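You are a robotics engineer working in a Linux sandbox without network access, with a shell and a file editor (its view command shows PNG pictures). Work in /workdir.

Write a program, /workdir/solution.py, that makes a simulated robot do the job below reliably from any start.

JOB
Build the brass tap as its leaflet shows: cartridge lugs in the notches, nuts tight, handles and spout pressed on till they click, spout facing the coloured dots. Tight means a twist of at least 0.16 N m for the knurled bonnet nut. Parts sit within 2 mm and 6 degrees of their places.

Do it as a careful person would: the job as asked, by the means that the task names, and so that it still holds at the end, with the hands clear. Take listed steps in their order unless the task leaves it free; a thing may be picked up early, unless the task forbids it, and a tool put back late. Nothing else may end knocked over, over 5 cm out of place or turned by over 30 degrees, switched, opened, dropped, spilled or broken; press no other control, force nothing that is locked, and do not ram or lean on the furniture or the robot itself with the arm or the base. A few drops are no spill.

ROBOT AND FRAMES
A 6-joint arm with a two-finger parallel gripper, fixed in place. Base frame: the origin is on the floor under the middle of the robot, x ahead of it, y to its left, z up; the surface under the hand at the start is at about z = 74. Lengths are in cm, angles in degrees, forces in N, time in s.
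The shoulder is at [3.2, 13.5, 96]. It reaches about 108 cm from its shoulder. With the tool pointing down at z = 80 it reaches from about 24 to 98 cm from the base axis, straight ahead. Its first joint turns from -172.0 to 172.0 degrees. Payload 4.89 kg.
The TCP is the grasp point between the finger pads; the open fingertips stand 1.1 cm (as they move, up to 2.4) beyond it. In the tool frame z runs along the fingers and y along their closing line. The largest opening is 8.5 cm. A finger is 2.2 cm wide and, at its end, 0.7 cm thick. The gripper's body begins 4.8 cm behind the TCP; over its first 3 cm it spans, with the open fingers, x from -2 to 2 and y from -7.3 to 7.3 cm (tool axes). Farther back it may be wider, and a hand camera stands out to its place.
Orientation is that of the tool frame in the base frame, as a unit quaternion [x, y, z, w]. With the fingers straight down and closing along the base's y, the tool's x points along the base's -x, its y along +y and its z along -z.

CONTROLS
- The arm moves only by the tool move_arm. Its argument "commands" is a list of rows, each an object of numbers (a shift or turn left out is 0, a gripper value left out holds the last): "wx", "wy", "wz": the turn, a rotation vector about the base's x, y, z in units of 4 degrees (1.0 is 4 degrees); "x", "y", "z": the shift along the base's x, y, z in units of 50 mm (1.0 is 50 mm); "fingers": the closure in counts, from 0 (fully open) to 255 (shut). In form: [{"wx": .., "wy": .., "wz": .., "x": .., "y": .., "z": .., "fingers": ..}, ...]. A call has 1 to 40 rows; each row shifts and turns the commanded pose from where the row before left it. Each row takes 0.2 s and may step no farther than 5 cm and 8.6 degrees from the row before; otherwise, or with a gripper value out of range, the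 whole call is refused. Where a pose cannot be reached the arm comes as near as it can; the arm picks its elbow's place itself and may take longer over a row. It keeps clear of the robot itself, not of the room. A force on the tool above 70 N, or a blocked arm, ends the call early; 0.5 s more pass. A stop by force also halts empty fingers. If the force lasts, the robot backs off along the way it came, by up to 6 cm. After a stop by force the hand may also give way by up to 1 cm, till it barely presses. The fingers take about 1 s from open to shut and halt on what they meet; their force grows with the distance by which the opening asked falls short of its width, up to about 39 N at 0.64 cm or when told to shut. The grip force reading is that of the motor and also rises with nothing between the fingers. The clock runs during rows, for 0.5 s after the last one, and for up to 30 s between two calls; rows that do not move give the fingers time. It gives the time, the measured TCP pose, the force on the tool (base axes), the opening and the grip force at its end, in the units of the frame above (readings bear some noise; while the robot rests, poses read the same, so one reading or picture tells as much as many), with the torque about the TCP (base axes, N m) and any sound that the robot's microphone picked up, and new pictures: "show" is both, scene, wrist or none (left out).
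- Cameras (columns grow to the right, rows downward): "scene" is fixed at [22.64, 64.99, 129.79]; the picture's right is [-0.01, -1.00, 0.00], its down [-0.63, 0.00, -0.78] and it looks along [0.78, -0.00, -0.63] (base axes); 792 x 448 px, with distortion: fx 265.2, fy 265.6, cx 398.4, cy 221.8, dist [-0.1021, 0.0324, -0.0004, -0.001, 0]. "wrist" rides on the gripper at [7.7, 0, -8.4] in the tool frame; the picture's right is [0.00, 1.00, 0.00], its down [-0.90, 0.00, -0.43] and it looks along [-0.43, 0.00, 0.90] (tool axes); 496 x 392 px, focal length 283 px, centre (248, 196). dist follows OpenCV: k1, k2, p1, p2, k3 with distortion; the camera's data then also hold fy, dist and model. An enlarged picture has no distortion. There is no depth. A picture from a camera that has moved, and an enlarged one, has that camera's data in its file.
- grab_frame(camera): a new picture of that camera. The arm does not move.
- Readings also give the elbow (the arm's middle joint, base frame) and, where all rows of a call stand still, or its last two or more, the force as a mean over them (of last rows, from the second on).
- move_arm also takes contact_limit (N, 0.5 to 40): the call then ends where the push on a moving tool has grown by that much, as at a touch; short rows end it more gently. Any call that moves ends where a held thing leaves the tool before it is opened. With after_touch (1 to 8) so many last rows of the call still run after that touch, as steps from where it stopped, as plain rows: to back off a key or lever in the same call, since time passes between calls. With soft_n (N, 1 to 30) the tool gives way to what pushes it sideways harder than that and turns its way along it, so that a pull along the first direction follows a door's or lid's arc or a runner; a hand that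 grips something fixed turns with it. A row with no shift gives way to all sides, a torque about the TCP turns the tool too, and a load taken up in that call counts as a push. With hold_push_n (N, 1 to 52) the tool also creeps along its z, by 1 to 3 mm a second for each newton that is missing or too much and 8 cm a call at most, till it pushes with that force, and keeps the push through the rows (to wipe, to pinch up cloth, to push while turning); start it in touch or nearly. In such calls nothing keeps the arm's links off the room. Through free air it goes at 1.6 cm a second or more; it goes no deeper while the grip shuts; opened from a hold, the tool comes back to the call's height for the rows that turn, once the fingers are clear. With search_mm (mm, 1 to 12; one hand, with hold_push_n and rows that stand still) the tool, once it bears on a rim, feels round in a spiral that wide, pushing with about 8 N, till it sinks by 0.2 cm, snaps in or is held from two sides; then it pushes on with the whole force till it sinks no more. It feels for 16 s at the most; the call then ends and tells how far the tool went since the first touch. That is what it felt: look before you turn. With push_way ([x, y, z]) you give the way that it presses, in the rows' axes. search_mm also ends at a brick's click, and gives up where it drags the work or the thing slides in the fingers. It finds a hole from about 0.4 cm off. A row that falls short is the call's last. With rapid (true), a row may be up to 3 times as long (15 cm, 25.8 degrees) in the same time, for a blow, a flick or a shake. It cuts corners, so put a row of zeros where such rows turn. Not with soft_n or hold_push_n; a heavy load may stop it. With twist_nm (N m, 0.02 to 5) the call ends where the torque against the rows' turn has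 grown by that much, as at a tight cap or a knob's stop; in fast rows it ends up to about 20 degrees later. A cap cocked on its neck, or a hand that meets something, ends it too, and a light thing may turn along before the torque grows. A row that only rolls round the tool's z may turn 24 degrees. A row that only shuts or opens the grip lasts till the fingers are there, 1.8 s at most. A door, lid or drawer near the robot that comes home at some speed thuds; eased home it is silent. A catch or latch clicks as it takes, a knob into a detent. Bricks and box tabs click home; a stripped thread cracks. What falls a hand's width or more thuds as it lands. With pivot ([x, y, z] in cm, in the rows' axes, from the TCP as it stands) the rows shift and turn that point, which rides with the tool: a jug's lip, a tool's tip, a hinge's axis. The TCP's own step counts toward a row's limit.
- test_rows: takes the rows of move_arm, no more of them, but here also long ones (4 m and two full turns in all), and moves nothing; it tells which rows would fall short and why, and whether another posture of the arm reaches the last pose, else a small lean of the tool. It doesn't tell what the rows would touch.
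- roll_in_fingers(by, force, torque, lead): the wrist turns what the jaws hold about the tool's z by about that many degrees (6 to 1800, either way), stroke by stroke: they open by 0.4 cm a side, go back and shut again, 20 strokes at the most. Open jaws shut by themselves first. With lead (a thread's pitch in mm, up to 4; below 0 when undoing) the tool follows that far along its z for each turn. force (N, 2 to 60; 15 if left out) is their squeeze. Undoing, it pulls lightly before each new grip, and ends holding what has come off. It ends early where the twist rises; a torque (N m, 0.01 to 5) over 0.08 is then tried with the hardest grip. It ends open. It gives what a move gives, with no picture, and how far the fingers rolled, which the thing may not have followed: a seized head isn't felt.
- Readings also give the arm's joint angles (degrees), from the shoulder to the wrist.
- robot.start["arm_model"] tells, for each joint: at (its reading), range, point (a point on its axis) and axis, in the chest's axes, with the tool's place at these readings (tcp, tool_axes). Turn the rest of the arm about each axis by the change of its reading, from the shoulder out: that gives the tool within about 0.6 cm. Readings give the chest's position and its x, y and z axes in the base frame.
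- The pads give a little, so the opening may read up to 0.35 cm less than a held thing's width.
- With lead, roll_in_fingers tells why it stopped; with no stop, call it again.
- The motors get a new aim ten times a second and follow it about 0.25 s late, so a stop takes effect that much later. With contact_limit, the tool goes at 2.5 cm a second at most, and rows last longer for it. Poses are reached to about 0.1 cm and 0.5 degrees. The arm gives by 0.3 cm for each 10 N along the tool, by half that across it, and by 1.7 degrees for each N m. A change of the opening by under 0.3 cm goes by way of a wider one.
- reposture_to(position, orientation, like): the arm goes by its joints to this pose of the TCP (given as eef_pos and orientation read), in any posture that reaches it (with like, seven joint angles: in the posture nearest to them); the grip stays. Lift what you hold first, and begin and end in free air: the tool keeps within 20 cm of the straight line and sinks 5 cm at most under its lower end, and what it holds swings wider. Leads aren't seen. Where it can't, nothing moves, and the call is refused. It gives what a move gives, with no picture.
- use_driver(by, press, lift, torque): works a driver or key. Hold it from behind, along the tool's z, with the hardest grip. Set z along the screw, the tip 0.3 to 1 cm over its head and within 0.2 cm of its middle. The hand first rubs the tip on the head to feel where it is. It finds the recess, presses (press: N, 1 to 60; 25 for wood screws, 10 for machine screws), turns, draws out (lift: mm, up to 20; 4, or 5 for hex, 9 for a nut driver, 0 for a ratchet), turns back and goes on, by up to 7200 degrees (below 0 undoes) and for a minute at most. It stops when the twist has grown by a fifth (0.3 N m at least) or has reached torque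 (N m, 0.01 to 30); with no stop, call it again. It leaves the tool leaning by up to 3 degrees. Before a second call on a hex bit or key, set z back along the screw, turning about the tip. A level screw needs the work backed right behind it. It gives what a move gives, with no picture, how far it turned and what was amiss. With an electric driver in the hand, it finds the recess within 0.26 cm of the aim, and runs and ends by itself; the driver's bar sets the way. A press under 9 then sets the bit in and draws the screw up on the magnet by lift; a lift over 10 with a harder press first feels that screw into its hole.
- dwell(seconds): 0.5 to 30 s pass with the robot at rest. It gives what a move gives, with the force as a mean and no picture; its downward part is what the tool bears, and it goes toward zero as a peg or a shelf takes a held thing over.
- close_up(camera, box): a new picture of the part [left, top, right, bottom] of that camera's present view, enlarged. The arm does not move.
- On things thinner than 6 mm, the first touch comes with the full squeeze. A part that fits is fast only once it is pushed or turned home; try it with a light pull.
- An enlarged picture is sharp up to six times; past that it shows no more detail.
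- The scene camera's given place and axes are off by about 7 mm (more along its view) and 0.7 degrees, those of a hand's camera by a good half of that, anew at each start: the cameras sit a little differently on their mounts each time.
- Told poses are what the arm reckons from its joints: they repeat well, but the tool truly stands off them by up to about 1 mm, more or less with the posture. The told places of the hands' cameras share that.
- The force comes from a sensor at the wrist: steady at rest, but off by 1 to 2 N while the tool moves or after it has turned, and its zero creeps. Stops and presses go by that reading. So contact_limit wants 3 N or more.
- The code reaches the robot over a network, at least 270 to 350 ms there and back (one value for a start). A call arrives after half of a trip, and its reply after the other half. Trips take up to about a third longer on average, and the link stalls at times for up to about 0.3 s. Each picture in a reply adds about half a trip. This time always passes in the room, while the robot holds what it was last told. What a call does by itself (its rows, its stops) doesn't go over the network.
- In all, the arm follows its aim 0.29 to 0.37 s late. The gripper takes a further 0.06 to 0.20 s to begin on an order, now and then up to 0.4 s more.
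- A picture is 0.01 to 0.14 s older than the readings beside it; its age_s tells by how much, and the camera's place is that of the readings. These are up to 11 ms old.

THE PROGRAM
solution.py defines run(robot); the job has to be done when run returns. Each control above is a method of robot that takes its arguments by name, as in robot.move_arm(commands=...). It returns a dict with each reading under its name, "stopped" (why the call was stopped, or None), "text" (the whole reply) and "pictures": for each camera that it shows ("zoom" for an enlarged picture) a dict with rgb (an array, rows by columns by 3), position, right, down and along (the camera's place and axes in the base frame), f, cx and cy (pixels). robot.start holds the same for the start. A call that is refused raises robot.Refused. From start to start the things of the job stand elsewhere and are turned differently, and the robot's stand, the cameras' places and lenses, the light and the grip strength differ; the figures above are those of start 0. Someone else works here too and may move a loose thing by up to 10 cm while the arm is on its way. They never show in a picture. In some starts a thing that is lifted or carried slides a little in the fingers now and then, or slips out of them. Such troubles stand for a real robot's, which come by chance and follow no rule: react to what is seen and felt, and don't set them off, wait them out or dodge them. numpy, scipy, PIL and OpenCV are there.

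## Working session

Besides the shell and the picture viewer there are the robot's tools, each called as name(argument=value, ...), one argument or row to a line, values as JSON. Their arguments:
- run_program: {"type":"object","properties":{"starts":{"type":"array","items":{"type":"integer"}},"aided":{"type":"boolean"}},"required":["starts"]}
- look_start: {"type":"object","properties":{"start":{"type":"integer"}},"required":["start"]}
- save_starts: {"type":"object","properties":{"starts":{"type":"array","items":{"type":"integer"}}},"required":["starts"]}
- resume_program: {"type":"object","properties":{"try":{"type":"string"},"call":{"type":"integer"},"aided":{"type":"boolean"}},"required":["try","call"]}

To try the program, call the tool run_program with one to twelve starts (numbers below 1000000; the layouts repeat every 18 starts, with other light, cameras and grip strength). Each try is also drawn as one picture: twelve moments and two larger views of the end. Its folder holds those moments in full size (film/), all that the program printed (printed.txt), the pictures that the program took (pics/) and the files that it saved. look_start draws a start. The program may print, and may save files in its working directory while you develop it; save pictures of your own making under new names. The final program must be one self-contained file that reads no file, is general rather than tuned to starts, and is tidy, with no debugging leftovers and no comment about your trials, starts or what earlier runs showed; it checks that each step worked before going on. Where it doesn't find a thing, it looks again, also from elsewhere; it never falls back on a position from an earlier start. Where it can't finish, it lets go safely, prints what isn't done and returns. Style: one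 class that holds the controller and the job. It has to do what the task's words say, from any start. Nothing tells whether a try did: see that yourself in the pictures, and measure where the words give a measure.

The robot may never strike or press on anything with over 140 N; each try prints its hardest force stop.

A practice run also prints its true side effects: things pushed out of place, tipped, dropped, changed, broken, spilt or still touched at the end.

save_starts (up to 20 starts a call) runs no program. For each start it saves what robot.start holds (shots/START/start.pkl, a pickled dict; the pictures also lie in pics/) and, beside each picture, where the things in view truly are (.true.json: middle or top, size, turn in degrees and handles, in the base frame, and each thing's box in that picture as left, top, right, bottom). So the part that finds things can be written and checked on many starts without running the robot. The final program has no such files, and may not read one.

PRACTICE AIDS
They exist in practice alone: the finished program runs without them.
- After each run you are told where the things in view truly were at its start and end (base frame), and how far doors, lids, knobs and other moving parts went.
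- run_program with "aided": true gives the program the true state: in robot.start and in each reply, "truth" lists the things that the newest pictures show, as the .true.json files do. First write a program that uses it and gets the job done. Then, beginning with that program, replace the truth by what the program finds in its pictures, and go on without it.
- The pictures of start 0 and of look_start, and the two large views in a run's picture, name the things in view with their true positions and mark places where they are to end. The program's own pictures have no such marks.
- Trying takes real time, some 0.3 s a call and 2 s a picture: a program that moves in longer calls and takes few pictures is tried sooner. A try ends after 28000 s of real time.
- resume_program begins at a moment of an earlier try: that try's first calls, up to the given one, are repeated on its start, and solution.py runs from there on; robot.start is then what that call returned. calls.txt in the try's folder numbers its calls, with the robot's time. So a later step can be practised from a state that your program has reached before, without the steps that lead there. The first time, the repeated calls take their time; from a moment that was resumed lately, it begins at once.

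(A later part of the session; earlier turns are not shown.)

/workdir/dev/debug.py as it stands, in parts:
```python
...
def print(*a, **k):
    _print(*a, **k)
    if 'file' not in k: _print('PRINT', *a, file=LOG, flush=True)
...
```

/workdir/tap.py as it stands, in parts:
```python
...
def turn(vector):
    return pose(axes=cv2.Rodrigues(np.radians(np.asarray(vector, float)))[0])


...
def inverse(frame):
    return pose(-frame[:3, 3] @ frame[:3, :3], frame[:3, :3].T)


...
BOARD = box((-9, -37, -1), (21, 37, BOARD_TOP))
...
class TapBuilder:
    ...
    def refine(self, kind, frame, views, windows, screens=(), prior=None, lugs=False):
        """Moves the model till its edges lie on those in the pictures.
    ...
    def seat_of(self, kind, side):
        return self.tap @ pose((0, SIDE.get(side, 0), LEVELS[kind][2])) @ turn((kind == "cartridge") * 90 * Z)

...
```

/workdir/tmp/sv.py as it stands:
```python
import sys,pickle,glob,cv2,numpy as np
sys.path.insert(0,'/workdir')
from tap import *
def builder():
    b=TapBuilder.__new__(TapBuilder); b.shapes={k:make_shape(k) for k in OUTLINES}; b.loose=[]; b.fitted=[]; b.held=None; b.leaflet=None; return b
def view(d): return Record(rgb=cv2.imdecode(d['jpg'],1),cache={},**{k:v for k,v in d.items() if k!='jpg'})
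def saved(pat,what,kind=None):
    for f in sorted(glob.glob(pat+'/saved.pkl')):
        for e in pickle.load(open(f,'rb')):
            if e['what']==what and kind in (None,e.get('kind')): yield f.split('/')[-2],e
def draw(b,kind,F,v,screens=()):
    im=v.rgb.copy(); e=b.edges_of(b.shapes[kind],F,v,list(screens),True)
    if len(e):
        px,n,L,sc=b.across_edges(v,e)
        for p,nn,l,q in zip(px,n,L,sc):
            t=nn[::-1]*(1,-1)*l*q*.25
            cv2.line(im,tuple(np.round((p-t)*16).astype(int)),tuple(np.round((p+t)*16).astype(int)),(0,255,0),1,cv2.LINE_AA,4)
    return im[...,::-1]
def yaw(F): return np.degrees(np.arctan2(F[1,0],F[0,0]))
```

run_program(
  starts=[2,4,8,10,13,15],
  aided=true,
)

```text
start 2: the program ran to its end; ended at 3190 s after 1325 calls; force stops 4, the hardest at 101 N; side effects: tap spout on the floor; picture: runs/022_start2/film.png
truly, at the start (base frame, cm): red valve cartridge middle [69.6, 36.3, 78.0], turned 140.0 degrees; blue valve cartridge middle [90.1, 37.4, 76.8], turned 168.0 degrees; spout collar middle [90.1, -19.5, 75.6], turned 164.0 degrees; knurled bonnet nut middle [76.7, 7.7, 76.0], turned 171.0 degrees; red tap handle middle [84.6, 26.2, 76.7], turned -56.0 degrees; knurled bonnet nut middle [85.3, 47.1, 76.0], turned 57.0 degrees; blue tap handle middle [65.0, 29.1, 76.7], turned -40.0 degrees; brass spout middle [68.7, -15.5, 77.3], turned 100.0 degrees; tap body middle [66.9, 11.5, 79.7], turned -90.0 degrees; grey parts board middle [72.9, 11.5, 75.2], turned -90.0 degrees
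truly, at the end (base frame, cm): spout collar middle [37.9, -26.3, 80.9], turned -63.0 degrees; knurled bonnet nut middle [37.3, -33.8, 82.2], turned -19.0 degrees; red tap handle middle [37.3, -33.8, 84.8], turned -54.0 degrees; knurled bonnet nut middle [38.4, -18.9, 82.2], turned -159.0 degrees; blue tap handle middle [38.4, -18.9, 84.8], turned 177.0 degrees; brass spout middle [8.2, -33.4, 1.3], turned 139.0 degrees
Setback: the collar is no longer where it was seen.
Setback: the spout doesn't sit in its place.
Setback: the spout is not to be seen in its place.
Setback: the arm was stopped: stopped in row 10: the force on the tool passed its limit at 70 N (the readings are from after the stop); the commanded pose is now the measured one.
Setback: the arm was stopped: stopped in row 2: the force on the tool passed its limit at 70 N (the readings are from after the stop); the commanded pose is now the measured one.
Setback: the arm was stopped: stopped in row 4: the force on the tool passed its limit at 101 N (the readings are from after the stop); the commanded pose is now the measured one.
Setback: the arm was stopped: stopped in row 10: the force on the tool passed its limit at 73 N (the readings are from after the stop); the commanded pose is now the measured one.
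Setback: the spout is nowhere to be seen.
Setback: the spout is nowhere to be seen.
Setback: the spout is nowhere to be seen.
Setback: the spout is nowhere to be seen.
Not done: middle spout

start 4: the program ran to its end; ended at 2469 s after 1055 calls; force stops 3, the hardest at 97 N; side effects: none; picture: runs/022_start4/film.png
truly, at the start (base frame, cm): red valve cartridge middle [79.7, 18.7, 78.0], turned 145.0 degrees; blue valve cartridge middle [81.9, 58.2, 75.0], turned -177.0 degrees; spout collar middle [80.2, 6.8, 76.2], turned 137.0 degrees; knurled bonnet nut middle [51.1, 23.4, 75.4], turned -110.0 degrees; red tap handle middle [73.4, 15.0, 76.7], turned 31.0 degrees; knurled bonnet nut middle [71.6, 33.2, 76.0], turned -120.0 degrees; blue tap handle middle [49.6, 37.3, 75.8], turned -101.0 degrees; brass spout middle [63.7, -10.5, 77.3], turned 100.0 degrees
truly, at the end (base frame, cm): red valve cartridge middle [48.1, 21.3, 83.5], turned -108.0 degrees; spout collar middle [46.1, 14.0, 81.6], turned 164.0 degrees; knurled bonnet nut middle [43.8, 6.9, 82.7], turned -154.0 degrees; red tap handle middle [69.5, -2.7, 77.1], turned -36.0 degrees; knurled bonnet nut middle [48.1, 21.3, 83.1], turned -59.0 degrees; blue tap handle middle [43.6, 6.9, 85.3], turned -21.0 degrees; brass spout middle [74.9, 17.3, 76.5], turned 77.0 degrees; tap body middle [46.2, 14.1, 79.2], turned -107.0 degrees
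Setback: the spout is not to be seen in its place.
Setback: the arm was stopped: stopped in row 11: the force on the tool passed its limit at 80 N (the readings are from after the stop); the commanded pose is now the measured one.
Setback: the arm was stopped: stopped in row 3: the force on the tool passed its limit at 97 N (the readings are from after the stop); the commanded pose is now the measured one.
Setback: the arm was stopped: stopped in row 5: the force on the tool passed its limit at 70 N (the readings are from after the stop); the commanded pose is now the measured one.
Setback: the spout is no longer where it was seen.
Setback: the spout doesn't click.
Setback: the spout doesn't click.
Setback: the spout doesn't click.
Setback: the spout doesn't click.
Setback: the spout doesn't click.
Not done: middle spout

start 8: the program ran to its end; ended at 916 s after 377 calls; force stops 0; side effects: none; picture: runs/022_start8/film.png
truly, at the start (base frame, cm): red valve cartridge middle [76.2, 19.8, 78.0], turned -138.0 degrees; blue valve cartridge middle [73.2, 38.6, 78.0], turned 155.0 degrees; spout collar middle [74.9, 8.8, 76.2], turned -112.0 degrees; knurled bonnet nut middle [76.9, 32.5, 76.0], turned -84.0 degrees; red tap handle middle [81.2, 62.2, 75.8], turned 10.0 degrees; knurled bonnet nut middle [63.9, 56.1, 76.0], turned -58.0 degrees; blue tap handle middle [53.8, 53.0, 76.7], turned 20.0 degrees; brass spout middle [63.7, -5.4, 77.3], turned 99.0 degrees
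truly, at the end (base frame, cm): spout collar middle [61.9, 21.6, 82.1], turned -61.0 degrees; knurled bonnet nut middle [61.9, 14.0, 83.4], turned -92.0 degrees; red tap handle middle [61.9, 29.1, 86.0], turned -11.0 degrees; knurled bonnet nut middle [61.9, 29.0, 83.4], turned -80.0 degrees; blue tap handle middle [61.9, 14.1, 86.0], turned -13.0 degrees; brass spout middle [57.2, 21.7, 92.3], turned -92.0 degrees; tap body middle [61.9, 21.5, 79.7], turned -90.0 degrees
Setback: the nut is no longer where it was seen.
Setback: the spout doesn't sit in its place.
The tap is built.

start 10: the program ran to its end; ended at 1134 s after 518 calls; force stops 0; side effects: none; picture: runs/022_start10/film.png
truly, at the start (base frame, cm): red valve cartridge middle [83.6, 32.9, 78.0], turned -53.0 degrees; blue valve cartridge middle [94.2, 48.7, 76.8], turned -56.0 degrees; spout collar middle [86.8, -12.3, 76.2], turned 63.0 degrees; knurled bonnet nut middle [61.1, 26.5, 75.4], turned -126.0 degrees; red tap handle middle [87.9, 23.7, 76.7], turned 119.0 degrees; knurled bonnet nut middle [85.9, 42.7, 76.0], turned -56.0 degrees; blue tap handle middle [81.4, 14.4, 76.7], turned 144.0 degrees; brass spout middle [73.7, -5.5, 77.3], turned 100.0 degrees; tap body middle [71.9, 21.5, 79.7], turned -90.0 degrees; grey parts board middle [77.9, 21.5, 75.2], turned -90.0 degrees
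truly, at the end (base frame, cm): spout collar middle [72.0, 21.5, 82.1], turned 127.0 degrees; knurled bonnet nut middle [71.9, 14.0, 83.4], turned -136.0 degrees; red tap handle middle [71.9, 29.0, 86.0], turned 122.0 degrees; knurled bonnet nut middle [71.9, 29.0, 83.4], turned -41.0 degrees; blue tap handle middle [72.0, 13.9, 86.0], turned 174.0 degrees; brass spout middle [67.2, 21.6, 92.3], turned -91.0 degrees; tap body middle [71.9, 21.5, 79.7], turned -90.0 degrees
Setback: the spout doesn't sit in its place.
Setback: the spout doesn't sit in its place.
Setback: the spout doesn't sit in its place.
Setback: the spout doesn't sit in its place.
Setback: the spout doesn't sit in its place.
Setback: the spout doesn't sit in its place.
Setback: the spout doesn't sit in its place.
Setback: the spout doesn't sit in its place.
Setback: the spout doesn't sit in its place.
Setback: the spout doesn't sit in its place.
Not done: middle spout

start 13: the program ran to its end; ended at 1214 s after 540 calls; force stops 0; side effects: none; picture: runs/022_start13/film.png
truly, at the start (base frame, cm): red valve cartridge middle [45.1, 24.0, 75.0], turned -92.0 degrees; blue valve cartridge middle [65.4, 45.9, 78.0], turned 66.0 degrees; spout collar middle [67.9, 15.6, 76.2], turned 145.0 degrees; knurled bonnet nut middle [70.2, 33.9, 76.0], turned -12.0 degrees; red tap handle middle [53.7, 35.8, 76.7], turned -10.0 degrees; knurled bonnet nut middle [53.1, 43.8, 76.0], turned -38.0 degrees; blue tap handle middle [80.1, 41.6, 75.5], turned 164.0 degrees; brass spout middle [58.7, -15.5, 77.3], turned 98.0 degrees; tap body middle [56.9, 11.5, 79.7], turned -90.0 degrees; grey parts board middle [62.9, 11.5, 75.2], turned -90.0 degrees; tap leaflet middle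 [89.9, 13.0, 87.3], turned -88.0 degrees
truly, at the end (base frame, cm): spout collar middle [56.9, 11.4, 82.1], turned 81.0 degrees; knurled bonnet nut middle [56.9, 4.0, 83.4], turned -18.0 degrees; red tap handle middle [57.0, 19.0, 86.0], turned -32.0 degrees; knurled bonnet nut middle [56.9, 19.0, 83.4], turned -75.0 degrees; blue tap handle middle [57.0, 4.0, 86.0], turned 154.0 degrees; brass spout middle [52.2, 11.6, 92.3], turned -92.0 degrees; tap body middle [56.9, 11.5, 79.7], turned -90.0 degrees
Setback: the fingers did not close on the nut as planned.
Setback: the spout doesn't sit in its place.
Setback: the spout doesn't sit in its place.
Setback: the spout doesn't sit in its place.
Setback: the spout doesn't sit in its place.
Setback: the spout doesn't sit in its place.
Setback: the spout doesn't sit in its place.
Setback: the spout doesn't sit in its place.
Setback: the spout doesn't sit in its place.
Setback: the spout doesn't sit in its place.
Setback: the spout doesn't sit in its place.
Not done: middle spout

start 15: the program ran to its end; ended at 977 s after 400 calls; force stops 5, the hardest at 87 N; side effects: none; picture: runs/022_start15/film.png
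truly, at the start (base frame, cm): red valve cartridge middle [73.6, 15.2, 78.0], turned 2.0 degrees; blue valve cartridge middle [65.6, 40.0, 78.0], turned -104.0 degrees; spout collar middle [76.5, -5.1, 76.2], turned 75.0 degrees; knurled bonnet nut middle [51.3, 18.0, 75.4], turned 65.0 degrees; red tap handle middle [73.6, 32.6, 76.7], turned -105.0 degrees; knurled bonnet nut middle [51.1, 33.9, 75.4], turned -120.0 degrees; blue tap handle middle [53.0, 50.6, 76.7], turned 53.0 degrees; brass spout middle [63.7, -10.4, 77.3], turned 98.0 degrees; tap body middle [61.9, 16.5, 79.7], turned -90.0 degrees; grey parts board middle [67.9, 16.5, 75.2], turned -90.0 degrees
truly, at the end (base frame, cm): spout collar middle [54.5, 14.2, 82.1], turned 178.0 degrees; knurled bonnet nut middle [59.0, 8.2, 83.4], turned 19.0 degrees; red tap handle middle [50.1, 20.2, 86.0], turned -56.0 degrees; knurled bonnet nut middle [50.1, 20.2, 83.4], turned -76.0 degrees; blue tap handle middle [59.0, 8.2, 86.0], turned 48.0 degrees; brass spout middle [50.8, 11.2, 92.3], turned -52.0 degrees; tap body middle [54.5, 14.2, 79.7], turned -53.0 degrees
Setback: the spout doesn't sit in its place.
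Setback: the spout doesn't sit in its place.
Setback: the spout doesn't sit in its place.
Setback: the spout doesn't sit in its place.
Setback: the spout is not to be seen in its place.
Setback: the arm was stopped: stopped in row 11: the force on the tool passed its limit at 83 N (the readings are from after the stop); the commanded pose is now the measured one.
Setback: the arm was stopped: stopped in row 2: the force on the tool passed its limit at 87 N (the readings are from after the stop); the commanded pose is now the measured one.
Setback: the arm was stopped: stopped in row 1: the force on the tool passed its limit at 84 N (the readings are from after the stop); the commanded pose is now the measured one.
Setback: the arm was stopped: stopped in row 1: the force on the tool passed its limit at 70 N (the readings are from after the stop); the commanded pose is now the measured one.
Setback: the arm was stopped: stopped in row 2: the force on the tool passed its limit at 70 N (the readings are from after the stop); the commanded pose is now the measured one.
Not done: middle spout
```

```bash
cd /workdir && python3 tmp/sum.py 022
```

```text
022_start10 518 calls; seat worst 0.26 cm 0.8 deg edge 0.70: sur |cartr |cartb put |nutr |nutb |handr |handb |collm |spoum yaw0.6 <the spout doesn't sit in its place.> |spoum POP@297 yaw-3.1 <the spout doesn't sit in its place.> |spoum POP@323 yaw-2.5 <the spout doesn't sit in its place.> |spoum POP@348 yaw-2.4 <the spout doesn't sit in its place.> |spoum POP@373 yaw-2.2 <the spout doesn't sit in its place.> |spoum POP@398 yaw-2.1 <the spout doesn't sit in its place.> |spoum POP@423 yaw-1.9 <the spout doesn't sit in its place.> |spoum POP@449 yaw-2.4 <the spout doesn't sit in its place.> |spoum POP@474 yaw-2.5 <the spout doesn't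 sit in its place.> |spoum POP@500 yaw-1.6 <the spout doesn't sit in its place.> <Not done: middle spout>
022_start13 540 calls; seat worst 0.45 cm 0.6 deg edge 0.77: sur |cartr put |cartb |nutr <the fingers did not close on the nut as planned.> |nutr |nutb sur |handr |handb |collm |spoum yaw0.0 <the spout doesn't sit in its place.> |spoum POP@312 yaw2.0 <the spout doesn't sit in its place.> |spoum POP@337 s yaw-1.6 <the spout doesn't sit in its place.> |spoum POP@364 s yaw-1.7 <the spout doesn't sit in its place.> |spoum POP@390 s yaw-2.0 <the spout doesn't sit in its place.> |spoum POP@416 yaw2.5 <the spout doesn't sit in its place.> |spoum POP@441 yaw-1.8 <the spout doesn't sit in its place.> |spoum POP@467 s yaw-2.2 <the spout doesn't sit in its place.> |spoum POP@494 s yaw-1.7 <the spout doesn't sit in its place.> |spoum POP@521 s yaw-1.7 <the spout doesn't sit in its place.> <Not done: middle spout>
022_start15 400 calls; seat worst 0.28 cm 0.6 deg edge 0.00: sur F9@33 |cartr s |cartb F10@109 F10@110 F12@112 |nutr F10@122 F11@123 F10@125 F10@126 F10@139 |nutb s |handr |handb |collm s |spoum F10@248 F10@249 F10@250 F10@252 F10@253 F12@270 yaw1.9 <the spout doesn't sit in its place.> F13@272 F13@273 F13@274 |spoum F14@275 F14@276 F14@278 F14@279 POP@282 s yaw-2.4 <the spout doesn't sit in its place.> |spoum F13@301 F14@302 F14@303 F14@305 F13@306 POP@309 F13@322 yaw1.8 <the spout doesn't sit in its place.> F12@324 F13@325 F13@326 |spoum F14@327 F14@328 F14@330 F14@331 POP@334 s yaw-2.0 <the spout doesn't sit in its place.> |spoum F14@353 F14@354 F14@355 F14@357 F15@358 POP@361 s yaw0.3 <the spout is not to be seen in its place.> |spoum sur <the arm was stopped: stopped in row 11: the force on the tool passed its limit at 83 N (the readings are from after the stop); the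 commanded pose is now the measured one.> F15@377 F17@378 F15@379 |spoum sur F19@380 <the arm was stopped: stopped in row 2: the force on the tool passed its limit at 87 N (the readings are from after the stop); the commanded pose is now the measured one.> |spoum sur F17@386 F13@388 <the arm was stopped: stopped in row 1: the force on the tool passed its limit at 84 N (the readings are from after the stop); the commanded pose is now the measured one.> |spoum sur <the arm was stopped: stopped in row 1: the force on the tool passed its limit at 70 N (the readings are from after the stop); the commanded pose is now the measured one.> |spoum sur F10@396 <the arm was stopped: stopped in row 2: the force on the tool passed its limit at 70 N (the readings are from after the stop); the commanded pose is now the measured one.> <Not done: middle spout>
022_start2 1325 calls; seat worst 0.32 cm 0.7 deg edge 0.00: sur |cartr s |cartb put s |nutr put |nutb |handr |handb |collm <the collar is no longer where it was seen.> |collm sur HAND? put |spoum yaw-1.4 <the spout doesn't sit in its place.> |spoum POP@362 yaw-0.2 <the spout is not to be seen in its place.> |spoum sur <the arm was stopped: stopped in row 10: the force on the tool passed its limit at 70 N (the readings are from after the stop); the commanded pose is now the measured one.> F12@377 F13@378 F13@379 |spoum sur F22@380 <the arm was stopped: stopped in row 2: the force on the tool passed its limit at 70 N (the readings are from after the stop); the commanded pose is now the measured one.> |spoum sur F17@386 F18@388 <the arm was stopped: stopped in row 4: the force on the tool passed its limit at 101 N (the readings are from after the stop); the commanded pose is now the measured one.> |spoum sur POP@402 F14@402 id? F14@404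 id? id? id? id? F15@428 id? id? id? id? id? id? id? F24@472 F10@474 <the arm was stopped: stopped in row 10: the force on the tool passed its limit at 73 N (the readings are from after the stop); the commanded pose is now the measured one.> |spoum sur id? id? id? id? id? id? id? id? id? id? id? F39@548 id? id? id? F22@568 id? id? id? id? sur sur id? id? id? F17@642 id? id? F12@657 id? F13@659 F16@661 id? id? id? id? id? id? id? id? id? loo <the spout is nowhere to be seen.> |spoum sur sur id? id? id? id? id? F14@775 id? id? id? id? F12@799 POP@801 id? F20@805 id? id? F21@817 F15@819 id? F20@827 id? F15@833 id? id? F15@845 id? sur id? id? id? id? id? id? id? id? POP@917 id? F14@925 id? loo <the spout is nowhere to be seen.> |spoum sur sur F12@963 id? id? id? F11@981 id? id? id? F36@1001 id? id? id? id? id? sur loo <the spout is nowhere to be seen.> |spoum sur sur id? id? id? F23@1097 id? id? F14@1111 id? POP@1113 id? F13@1119 id? F26@1127 id? id? POP@1137 F16@1137 id? F15@1143 id? id? id? F18@1161 id? F13@1167 id? F17@1173 id? sur id? id? id? id? id? id? id? id? id? id? id? id? id? F11@1273 id? id? F25@1287 F17@1289 id? F32@1293 id? id? loo <the spout is nowhere to be seen.> <Not done: middle spout>
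022_start4 1055 calls; seat worst 0.21 cm 0.5 deg edge 0.00: sur |cartr |cartb put put s |nutr |nutb s |handr |handb put |collm |spoum yaw-0.0 <the spout is not to be seen in its place.> |spoum sur <the arm was stopped: stopped in row 11: the force on the tool passed its limit at 80 N (the readings are from after the stop); the commanded pose is now the measured one.> F10@346 F12@347 F11@348 |spoum sur F22@349 F18@353 id? F18@359 id? F13@363 THUD@365 id? F19@373 F13@377 id? id? F26@391 id? <the arm was stopped: stopped in row 3: the force on the tool passed its limit at 97 N (the readings are from after the stop); the commanded pose is now the measured one.> |spoum sur F17@403 id? id? id? id? F13@423 id? id? id? id? id? id? F25@461 F12@463 F26@465 id? F22@471 id? F43@477 id? F23@485 <the arm was stopped: stopped in row 5: the force on the tool passed its limit at 70 N (the readings are from after the stop); the commanded pose is now the measured one.> |spoum sur POP@491 id? id? id? id? id? id? id? id? id? id? id? id? id? id? id? id? id? id? F10@613 id? id? sur id? id? id? id? id? id? id? id? F28@697 id? id? id? F25@715 id? F11@723 id? F19@725 POP@727 F16@731 id? F17@733 id? id? F25@747 id? id? F9@757 id? id? F14@771 id? id? <the spout is no longer where it was seen.> |spoum sur <the spout doesn't click.> put |spoum <the spout doesn't click.> put |spoum <the spout doesn't click.> put |spoum <the spout doesn't click.> put |spoum <the spout doesn't click.> put <Not done: middle spout>
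022_start8 377 calls; seat worst 0.27 cm 0.9 deg edge 0.72: sur |cartr |cartb |nutr <the nut is no longer where it was seen.> |nutr |nutb sur |handr put put |handb |collm |spoum s yaw0.3 <the spout doesn't sit in its place.> |spoum POP@340 yaw-2.6 <The tap is built.>
```

```bash
cd /workdir
for s in 4 10; do grep -n -m1 -A19 "^LOWER_ONTO_TAP spout" runs/022_start$s/log.txt | cut -c1-150 | tail -15; done; grep -h "^SEAT spout" runs/022_*/log.txt | cut -c1-130 | awk 'NR%3==1'; python3 - <<'E'
import cv2,glob,numpy as np
r=[cv2.imread(sorted(glob.glob('runs/022_start%d/v*seat_spout*'%s))[0]) for s in (10,13,15,8)]
cv2.imwrite('tmp/m.png',cv2.resize(np.vstack([np.hstack(r[:2]),np.hstack(r[2:])]),None,fx=.8,fy=.8,interpolation=cv2.INTER_AREA))
E
```

```text
449-  336 move_arm t849 {} 3 [62.05, 17.52, 96.53] F [3.2, 3.6, 1.0] T [-0.04, 0.34, -0.43] w 1.89 
450-  337 move_arm t855 {'contact_limit': 5} 28 [61.94, 17.49, 92.96] F [-4.4, -1.1, -2.8] T [-0.04, -0.17, 0.11] w 1.89 ['heard: snap', 'stopped in r
451-LEVEL 7.32 off [-0.04, -0.11]
452-LET_GO spout
453-  338 move_arm t857 {} 1 [62.02, 17.53, 93.03] F [-0.3, -0.4, -0.1] T [0.03, -0.03, 0.02] w 3.51 
454-  339 move_arm t859 {} 4 [62.0, 18.54, 95.5] F [-0.7, -0.4, -1.0] T [-0.06, -0.07, 0.04] w 3.51 
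455-  340 move_arm t860 {} 2 [62.05, 20.08, 99.02] F [-0.7, 0.2, -0.6] T [-0.09, -0.05, 0.03] w 3.51 
456-CHECK_SEAT spout
457-  341 move_arm t862 {} 1 [62.03, 20.09, 99.09] F [-0.5, -0.3, -0.5] T [-0.04, -0.05, 0.03] w 8.48 
458-SEAT spout [-0.04, -0.11, -0.18] tilt 0.1 yaw -0.0 0 [0.0, 0.0, 0.0] (-90.0, 0, 87.0)
459-PRINT Setback: the spout is not to be seen in its place.
460-RECOVER
461-  342 move_arm t866 {} 3 [62.0, 20.1, 101.5] F [-0.8, -0.5, -1.2] T [-0.1, -0.06, 0.04] w 8.48 
462-  343 move_arm t867 {} 1 [62.03, 20.09, 102.19] F [-0.9, -0.2, -0.7] T [-0.06, -0.06, 0.06] w 8.48 
463-  344 move_arm t868 {} 1 [62.03, 20.09, 102.17] F [-0.2, -0.5, -0.8] T [-0.05, 0.0, -0.01] w 8.48 
374-  277 move_arm t699 {} 3 [71.93, 22.5, 96.58] F [-0.4, 1.7, -3.6] T [-0.54, -0.06, 0.07] w 1.88 
375-  278 move_arm t705 {'contact_limit': 5} 28 [71.9, 22.39, 92.97] F [-0.9, -2.3, -1.6] T [0.03, 0.05, -0.18] w 1.88 ['heard: snap', 'stopped in row
376-LEVEL 7.31 off [-0.09, -0.18]
377-LET_GO spout
378-  279 move_arm t707 {} 1 [71.88, 22.47, 93.09] F [0.2, -0.4, -0.3] T [0.0, 0.02, -0.02] w 3.51 
379-  280 move_arm t708 {} 4 [71.88, 23.54, 95.5] F [0.3, -0.1, -0.6] T [-0.06, 0.02, -0.06] w 3.51 
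380-  281 move_arm t710 {} 2 [71.8, 25.0, 99.18] F [0.2, -0.1, -0.4] T [-0.05, 0.02, -0.04] w 3.51 
381-CHECK_SEAT spout
382-  282 move_arm t712 {} 1 [71.82, 24.99, 99.15] F [0.2, 0.1, -0.6] T [-0.08, 0.01, -0.03] w 8.53 
383-  283 move_arm t714 {} 7 [68.98, 25.46, 113.04] F [0.2, -0.9, 0.6] T [0.24, -0.06, -0.03] w 8.53 
384-  284 close_up [81, 58, 414, 321]
385-  285 move_arm t721 {} 27 [59.07, 14.1, 110.04] F [4.7, -1.7, -2.3] T [0.34, 0.75, 0.15] w 8.53 
386-  286 close_up [83, 59, 415, 322]
387-SEAT spout [0.0, 0.01, -0.26] tilt 0.2 yaw 0.6 2 [146.28, 0.85, 0.71] (-90.0, 0, 81.5)
388-PRINT Setback: the spout doesn't sit in its place.
SEAT spout [0.0, 0.01, -0.26] tilt 0.2 yaw 0.6 2 [146.28, 0.85, 0.71] (-90.0, 0, 81.5)
SEAT spout [0.02, 0.04, -0.24] tilt 0.2 yaw -2.4 2 [141.38, 0.82, 0.72] (-92.0, 0, 81.5)
SEAT spout [-0.03, 0.01, -0.24] tilt 0.2 yaw -1.9 2 [142.95, 0.83, 0.71] (-92.0, 0, 81.5)
SEAT spout [0.01, 0.0, -0.24] tilt 0.1 yaw -1.6 2 [143.14, 0.83, 0.72] (-91.0, 0, 81.5)
SEAT spout [-0.01, -0.06, -0.34] tilt 0.3 yaw -1.6 2 [150.56, 0.87, 0.75] (-92.0, 0, 81.5)
SEAT spout [0.02, -0.07, -0.34] tilt 0.3 yaw 2.5 2 [151.25, 0.85, 0.76] (-88.0, 0, 81.5)
SEAT spout [0.04, -0.01, -0.31] tilt 0.3 yaw -1.7 2 [146.32, 0.85, 0.73] (-92.0, 0, 81.5)
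SEAT spout [0.09, 0.0, -0.21] tilt 0.3 yaw -2.4 2 [137.18, 0.84, 0.64] (-92.0, 0, 81.5)
SEAT spout [-0.03, -0.1, -0.18] tilt 0.1 yaw 0.3 0 [0.0, 0.0, 0.0] (-89.0, 0, 87.1)
SEAT spout [-0.04, -0.11, -0.18] tilt 0.1 yaw -0.0 0 [0.0, 0.0, 0.0] (-90.0, 0, 87.0)
```

View /workdir/tmp/m.png

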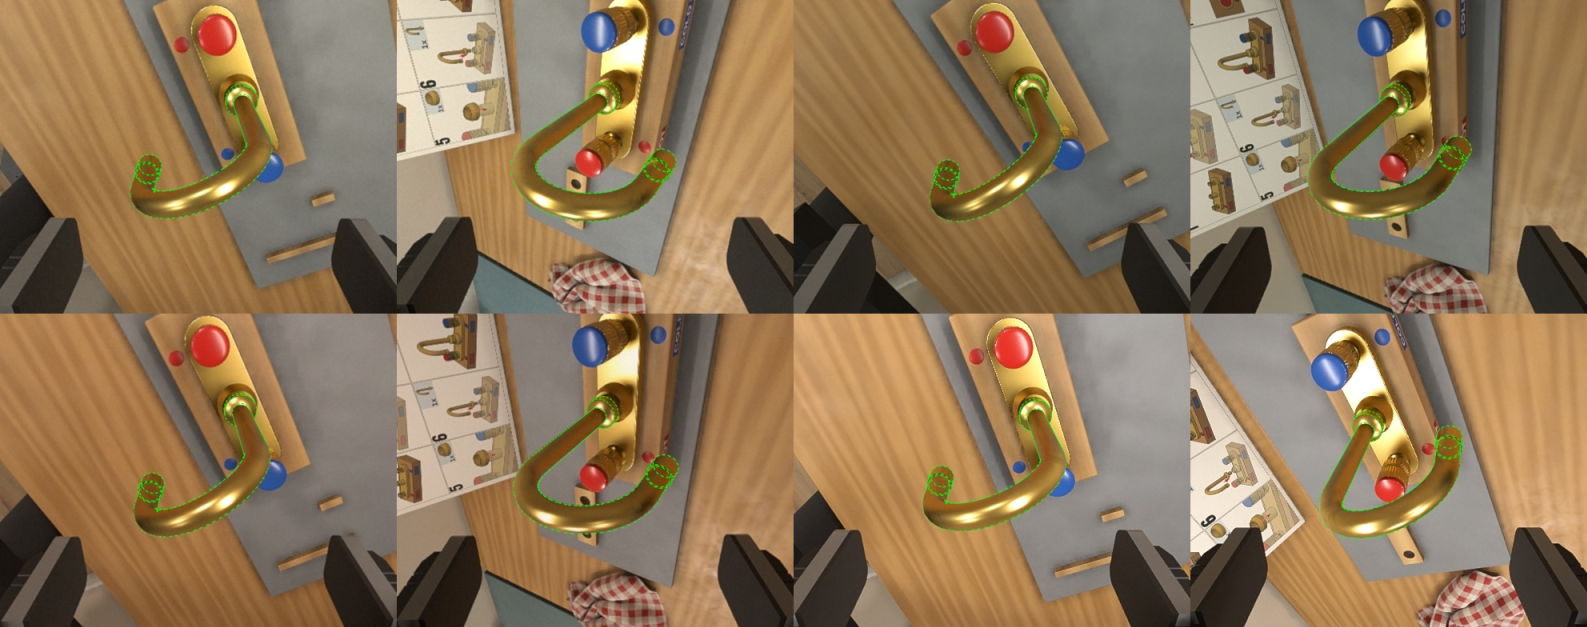

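```bash
cd /workdir && export OMP_NUM_THREADS=1 OPENBLAS_NUM_THREADS=1; grep -E "^  (33|109|112|122|126|139|14[0-3]|24[89]|253|26[0-9]|270) " runs/022_start15/log.txt | grep -v close_up | cut -c1-135; grep -B9 -A1 "did not close" runs/022_start13/log.txt | cut -c1-120 | tail -7; grep "HAND.*False" runs/022_start2/log.txt | cut -c1-170; cat > tmp/s1.py <<'E'
from sv import *
import copy
b=builder(); full=b.shapes['spout']
for run,e in saved('runs/022*','seat','spout'):
    if not e['views'] or run==globals().get('last'): continue
    last=run
    vs=[view(v) for v in e['views']]; b.tap=e['tap']; seat=b.seat_of('spout','middle')@turn((e['truth']['yaw']+90)*Z); out=[]
    for name,sel in (('flange',lambda r:(r[:,2]<5)),('bend',lambda r:r[:,2]>15.6),('outlet',lambda r:(r[:,0]<-8)&(r[:,2]<13.3))):
        sh=copy.copy(full); sh.creases=full.creases[sel(full.creases)]; sh.barrels=full.barrels[sel(full.barrels)]; b.shapes['spout']=sh
        F=b.refine('spout',seat,vs,(.3,.2,.15,.1,.07),e['screens'],(seat,sh.middle,np.eye(4),(.5,.5,.5,.01,.01,.01)))
        out.append((name,(inverse(seat)@F)[:3,3].round(2).tolist()))
    print(run,out)
E
python3 tmp/s1.py
```

```text
  33 move_arm t48 {} 8 [76.64, 19.4, 99.0] F [-0.7, 3.4, -8.7] T [-0.65, -0.07, -0.08] w 8.52 
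  109 move_arm t218 {} 23 [61.97, 8.93, 94.53] F [0.4, -2.8, 10.5] T [0.66, -0.02, 0.06] w 1.47 
  112 move_arm t222 {} 3 [61.94, 9.05, 89.65] F [0.6, -3.2, 11.6] T [0.72, 0.01, 0.08] w 1.47 
  122 move_arm t247 {} 11 [47.54, 34.06, 84.59] F [-1.0, 2.7, -10.1] T [-0.55, -0.63, -0.16] w 8.52 
  126 move_arm t252 {} 2 [48.78, 34.01, 81.21] F [-1.0, 3.7, -9.3] T [-0.68, -0.56, -0.21] w 5.64 
  139 roll_in_fingers t347 {'by': 1440, 'force': 20, 'torque': 0.25, 'lead': 1.5} 0 [61.93, 24.04, 85.38] F [0.3, -2.7, 10.0] T [0.59, 
  140 roll_in_fingers t370 {'by': 1440, 'force': 20, 'torque': 0.25, 'lead': 1.5} 0 [61.91, 24.03, 85.43] F [-0.3, 0.1, -0.5] T [-0.01,
  141 move_arm t372 {} 3 [61.88, 24.02, 87.92] F [-0.5, -0.4, -0.8] T [0.06, -0.07, 0.0] w 5.4 
  142 move_arm t373 {} 2 [61.94, 24.07, 91.45] F [-1.6, 0.1, 0.0] T [-0.01, -0.22, 0.0] w 5.4 
  143 move_arm t375 {} 1 [61.95, 24.07, 91.45] F [-1.4, 0.2, -0.4] T [-0.03, -0.2, 0.01] w 8.52 
  248 move_arm t688 {} 24 [62.69, -15.65, 92.58] F [1.5, -4.7, 9.5] T [-0.18, 0.15, 0.16] w 8.52 
  249 move_arm t690 {} 3 [68.43, -17.19, 84.5] F [1.7, -5.2, 9.4] T [-0.13, 0.14, 0.17] w 8.52 
  253 move_arm t695 {} 3 [68.34, -14.21, 81.42] F [1.9, -4.8, 8.9] T [-0.09, 0.18, 0.19] w 3.84 
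  260 move_arm t709 {} 12 [61.88, 17.62, 98.57] F [-0.8, 3.9, -4.6] T [-0.77, -0.15, 0.22] w 1.89 
  262 move_arm t712 {} 3 [61.88, 17.54, 96.59] F [-2.1, 4.2, -3.6] T [-0.69, -0.27, 0.36] w 1.89 
  263 move_arm t718 {'contact_limit': 5} 28 [61.93, 17.47, 93.03] F [2.6, -0.9, -5.5] T [-0.01, 0.14, -0.12] w 1.89 ['heard: snap', 'st
  264 move_arm t721 {} 1 [61.93, 17.47, 93.03] F [-0.7, -0.2, 0.0] T [0.03, -0.08, 0.07] w 3.51 
  265 move_arm t723 {} 4 [61.86, 18.6, 95.55] F [0.7, -0.3, -0.5] T [-0.02, 0.07, -0.09] w 3.51 
  266 move_arm t724 {} 2 [61.96, 20.04, 99.07] F [0.4, -0.1, -0.2] T [-0.01, 0.05, -0.07] w 3.51 
  267 move_arm t726 {} 1 [61.96, 20.04, 99.06] F [0.5, 0.6, -0.3] T [-0.08, 0.05, -0.07] w 8.52 
  268 move_arm t729 {} 8 [59.0, 20.11, 112.61] F [0.7, -2.9, 2.0] T [0.54, 0.1, -0.08] w 8.52 
  270 move_arm t736 {} 27 [49.02, 9.93, 109.62] F [-0.6, 2.8, -12.1] T [-0.29, -0.83, -0.32] w 8.52 
  141 move_arm t276 {} 1 [70.11, 33.83, 84.0] F [0.3, -2.1, -2.2] T [0.33, -0.05, -0.07] w 5.64 
  142 move_arm t277 {} 1 [70.32, 33.84, 82.28] F [0.1, -2.0, -2.1] T [0.3, -0.05, -0.07] w 5.64 
  143 move_arm t280 {'contact_limit': 6} 11 [70.22, 33.8, 77.79] F [0.5, 0.2, -0.4] T [-0.01, 0.07, 0.0] w 5.64 
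  144 move_arm t282 {} 1 [70.18, 33.82, 77.79] F [-0.6, 0.1, 0.2] T [0.01, -0.1, 0.01] w 0.0 
  145 move_arm t284 {} 1 [70.18, 33.82, 77.79] F [-0.4, 0.3, 0.2] T [-0.02, -0.06, 0.01] w 5.68 
PRINT Setback: the fingers did not close on the nut as planned.
RECOVER
HAND collar False [13.52, 0.29, 0.91] shift [0.0, 0.0, 0.0] turn [0.0, 0.0, 0.0] vs truth ([0.06, -0.09, 0.0], 0, -167.0, 0.2)
022_start10 [('flange', [-0.05, 0.02, -0.15]), ('bend', [-0.04, 0.04, -0.26]), ('outlet', [-0.0, -0.02, -0.17])]
022_start13 [('flange', [-0.02, 0.0, -0.23]), ('bend', [0.01, -0.04, -0.35]), ('outlet', [-0.01, -0.04, -0.24])]
022_start15 [('flange', [0.01, 0.01, -0.1]), ('bend', [0.07, 0.12, -0.31]), ('outlet', [0.01, 0.14, -0.18])]
022_start2 [('flange', [0.03, 0.01, -0.35]), ('bend', [0.02, 0.01, -0.3]), ('outlet', [-0.03, 0.01, -0.23])]
022_start8 [('flange', [-0.03, 0.0, -0.18]), ('bend', [-0.05, 0.01, -0.29]), ('outlet', [-0.02, -0.0, -0.23])]
```

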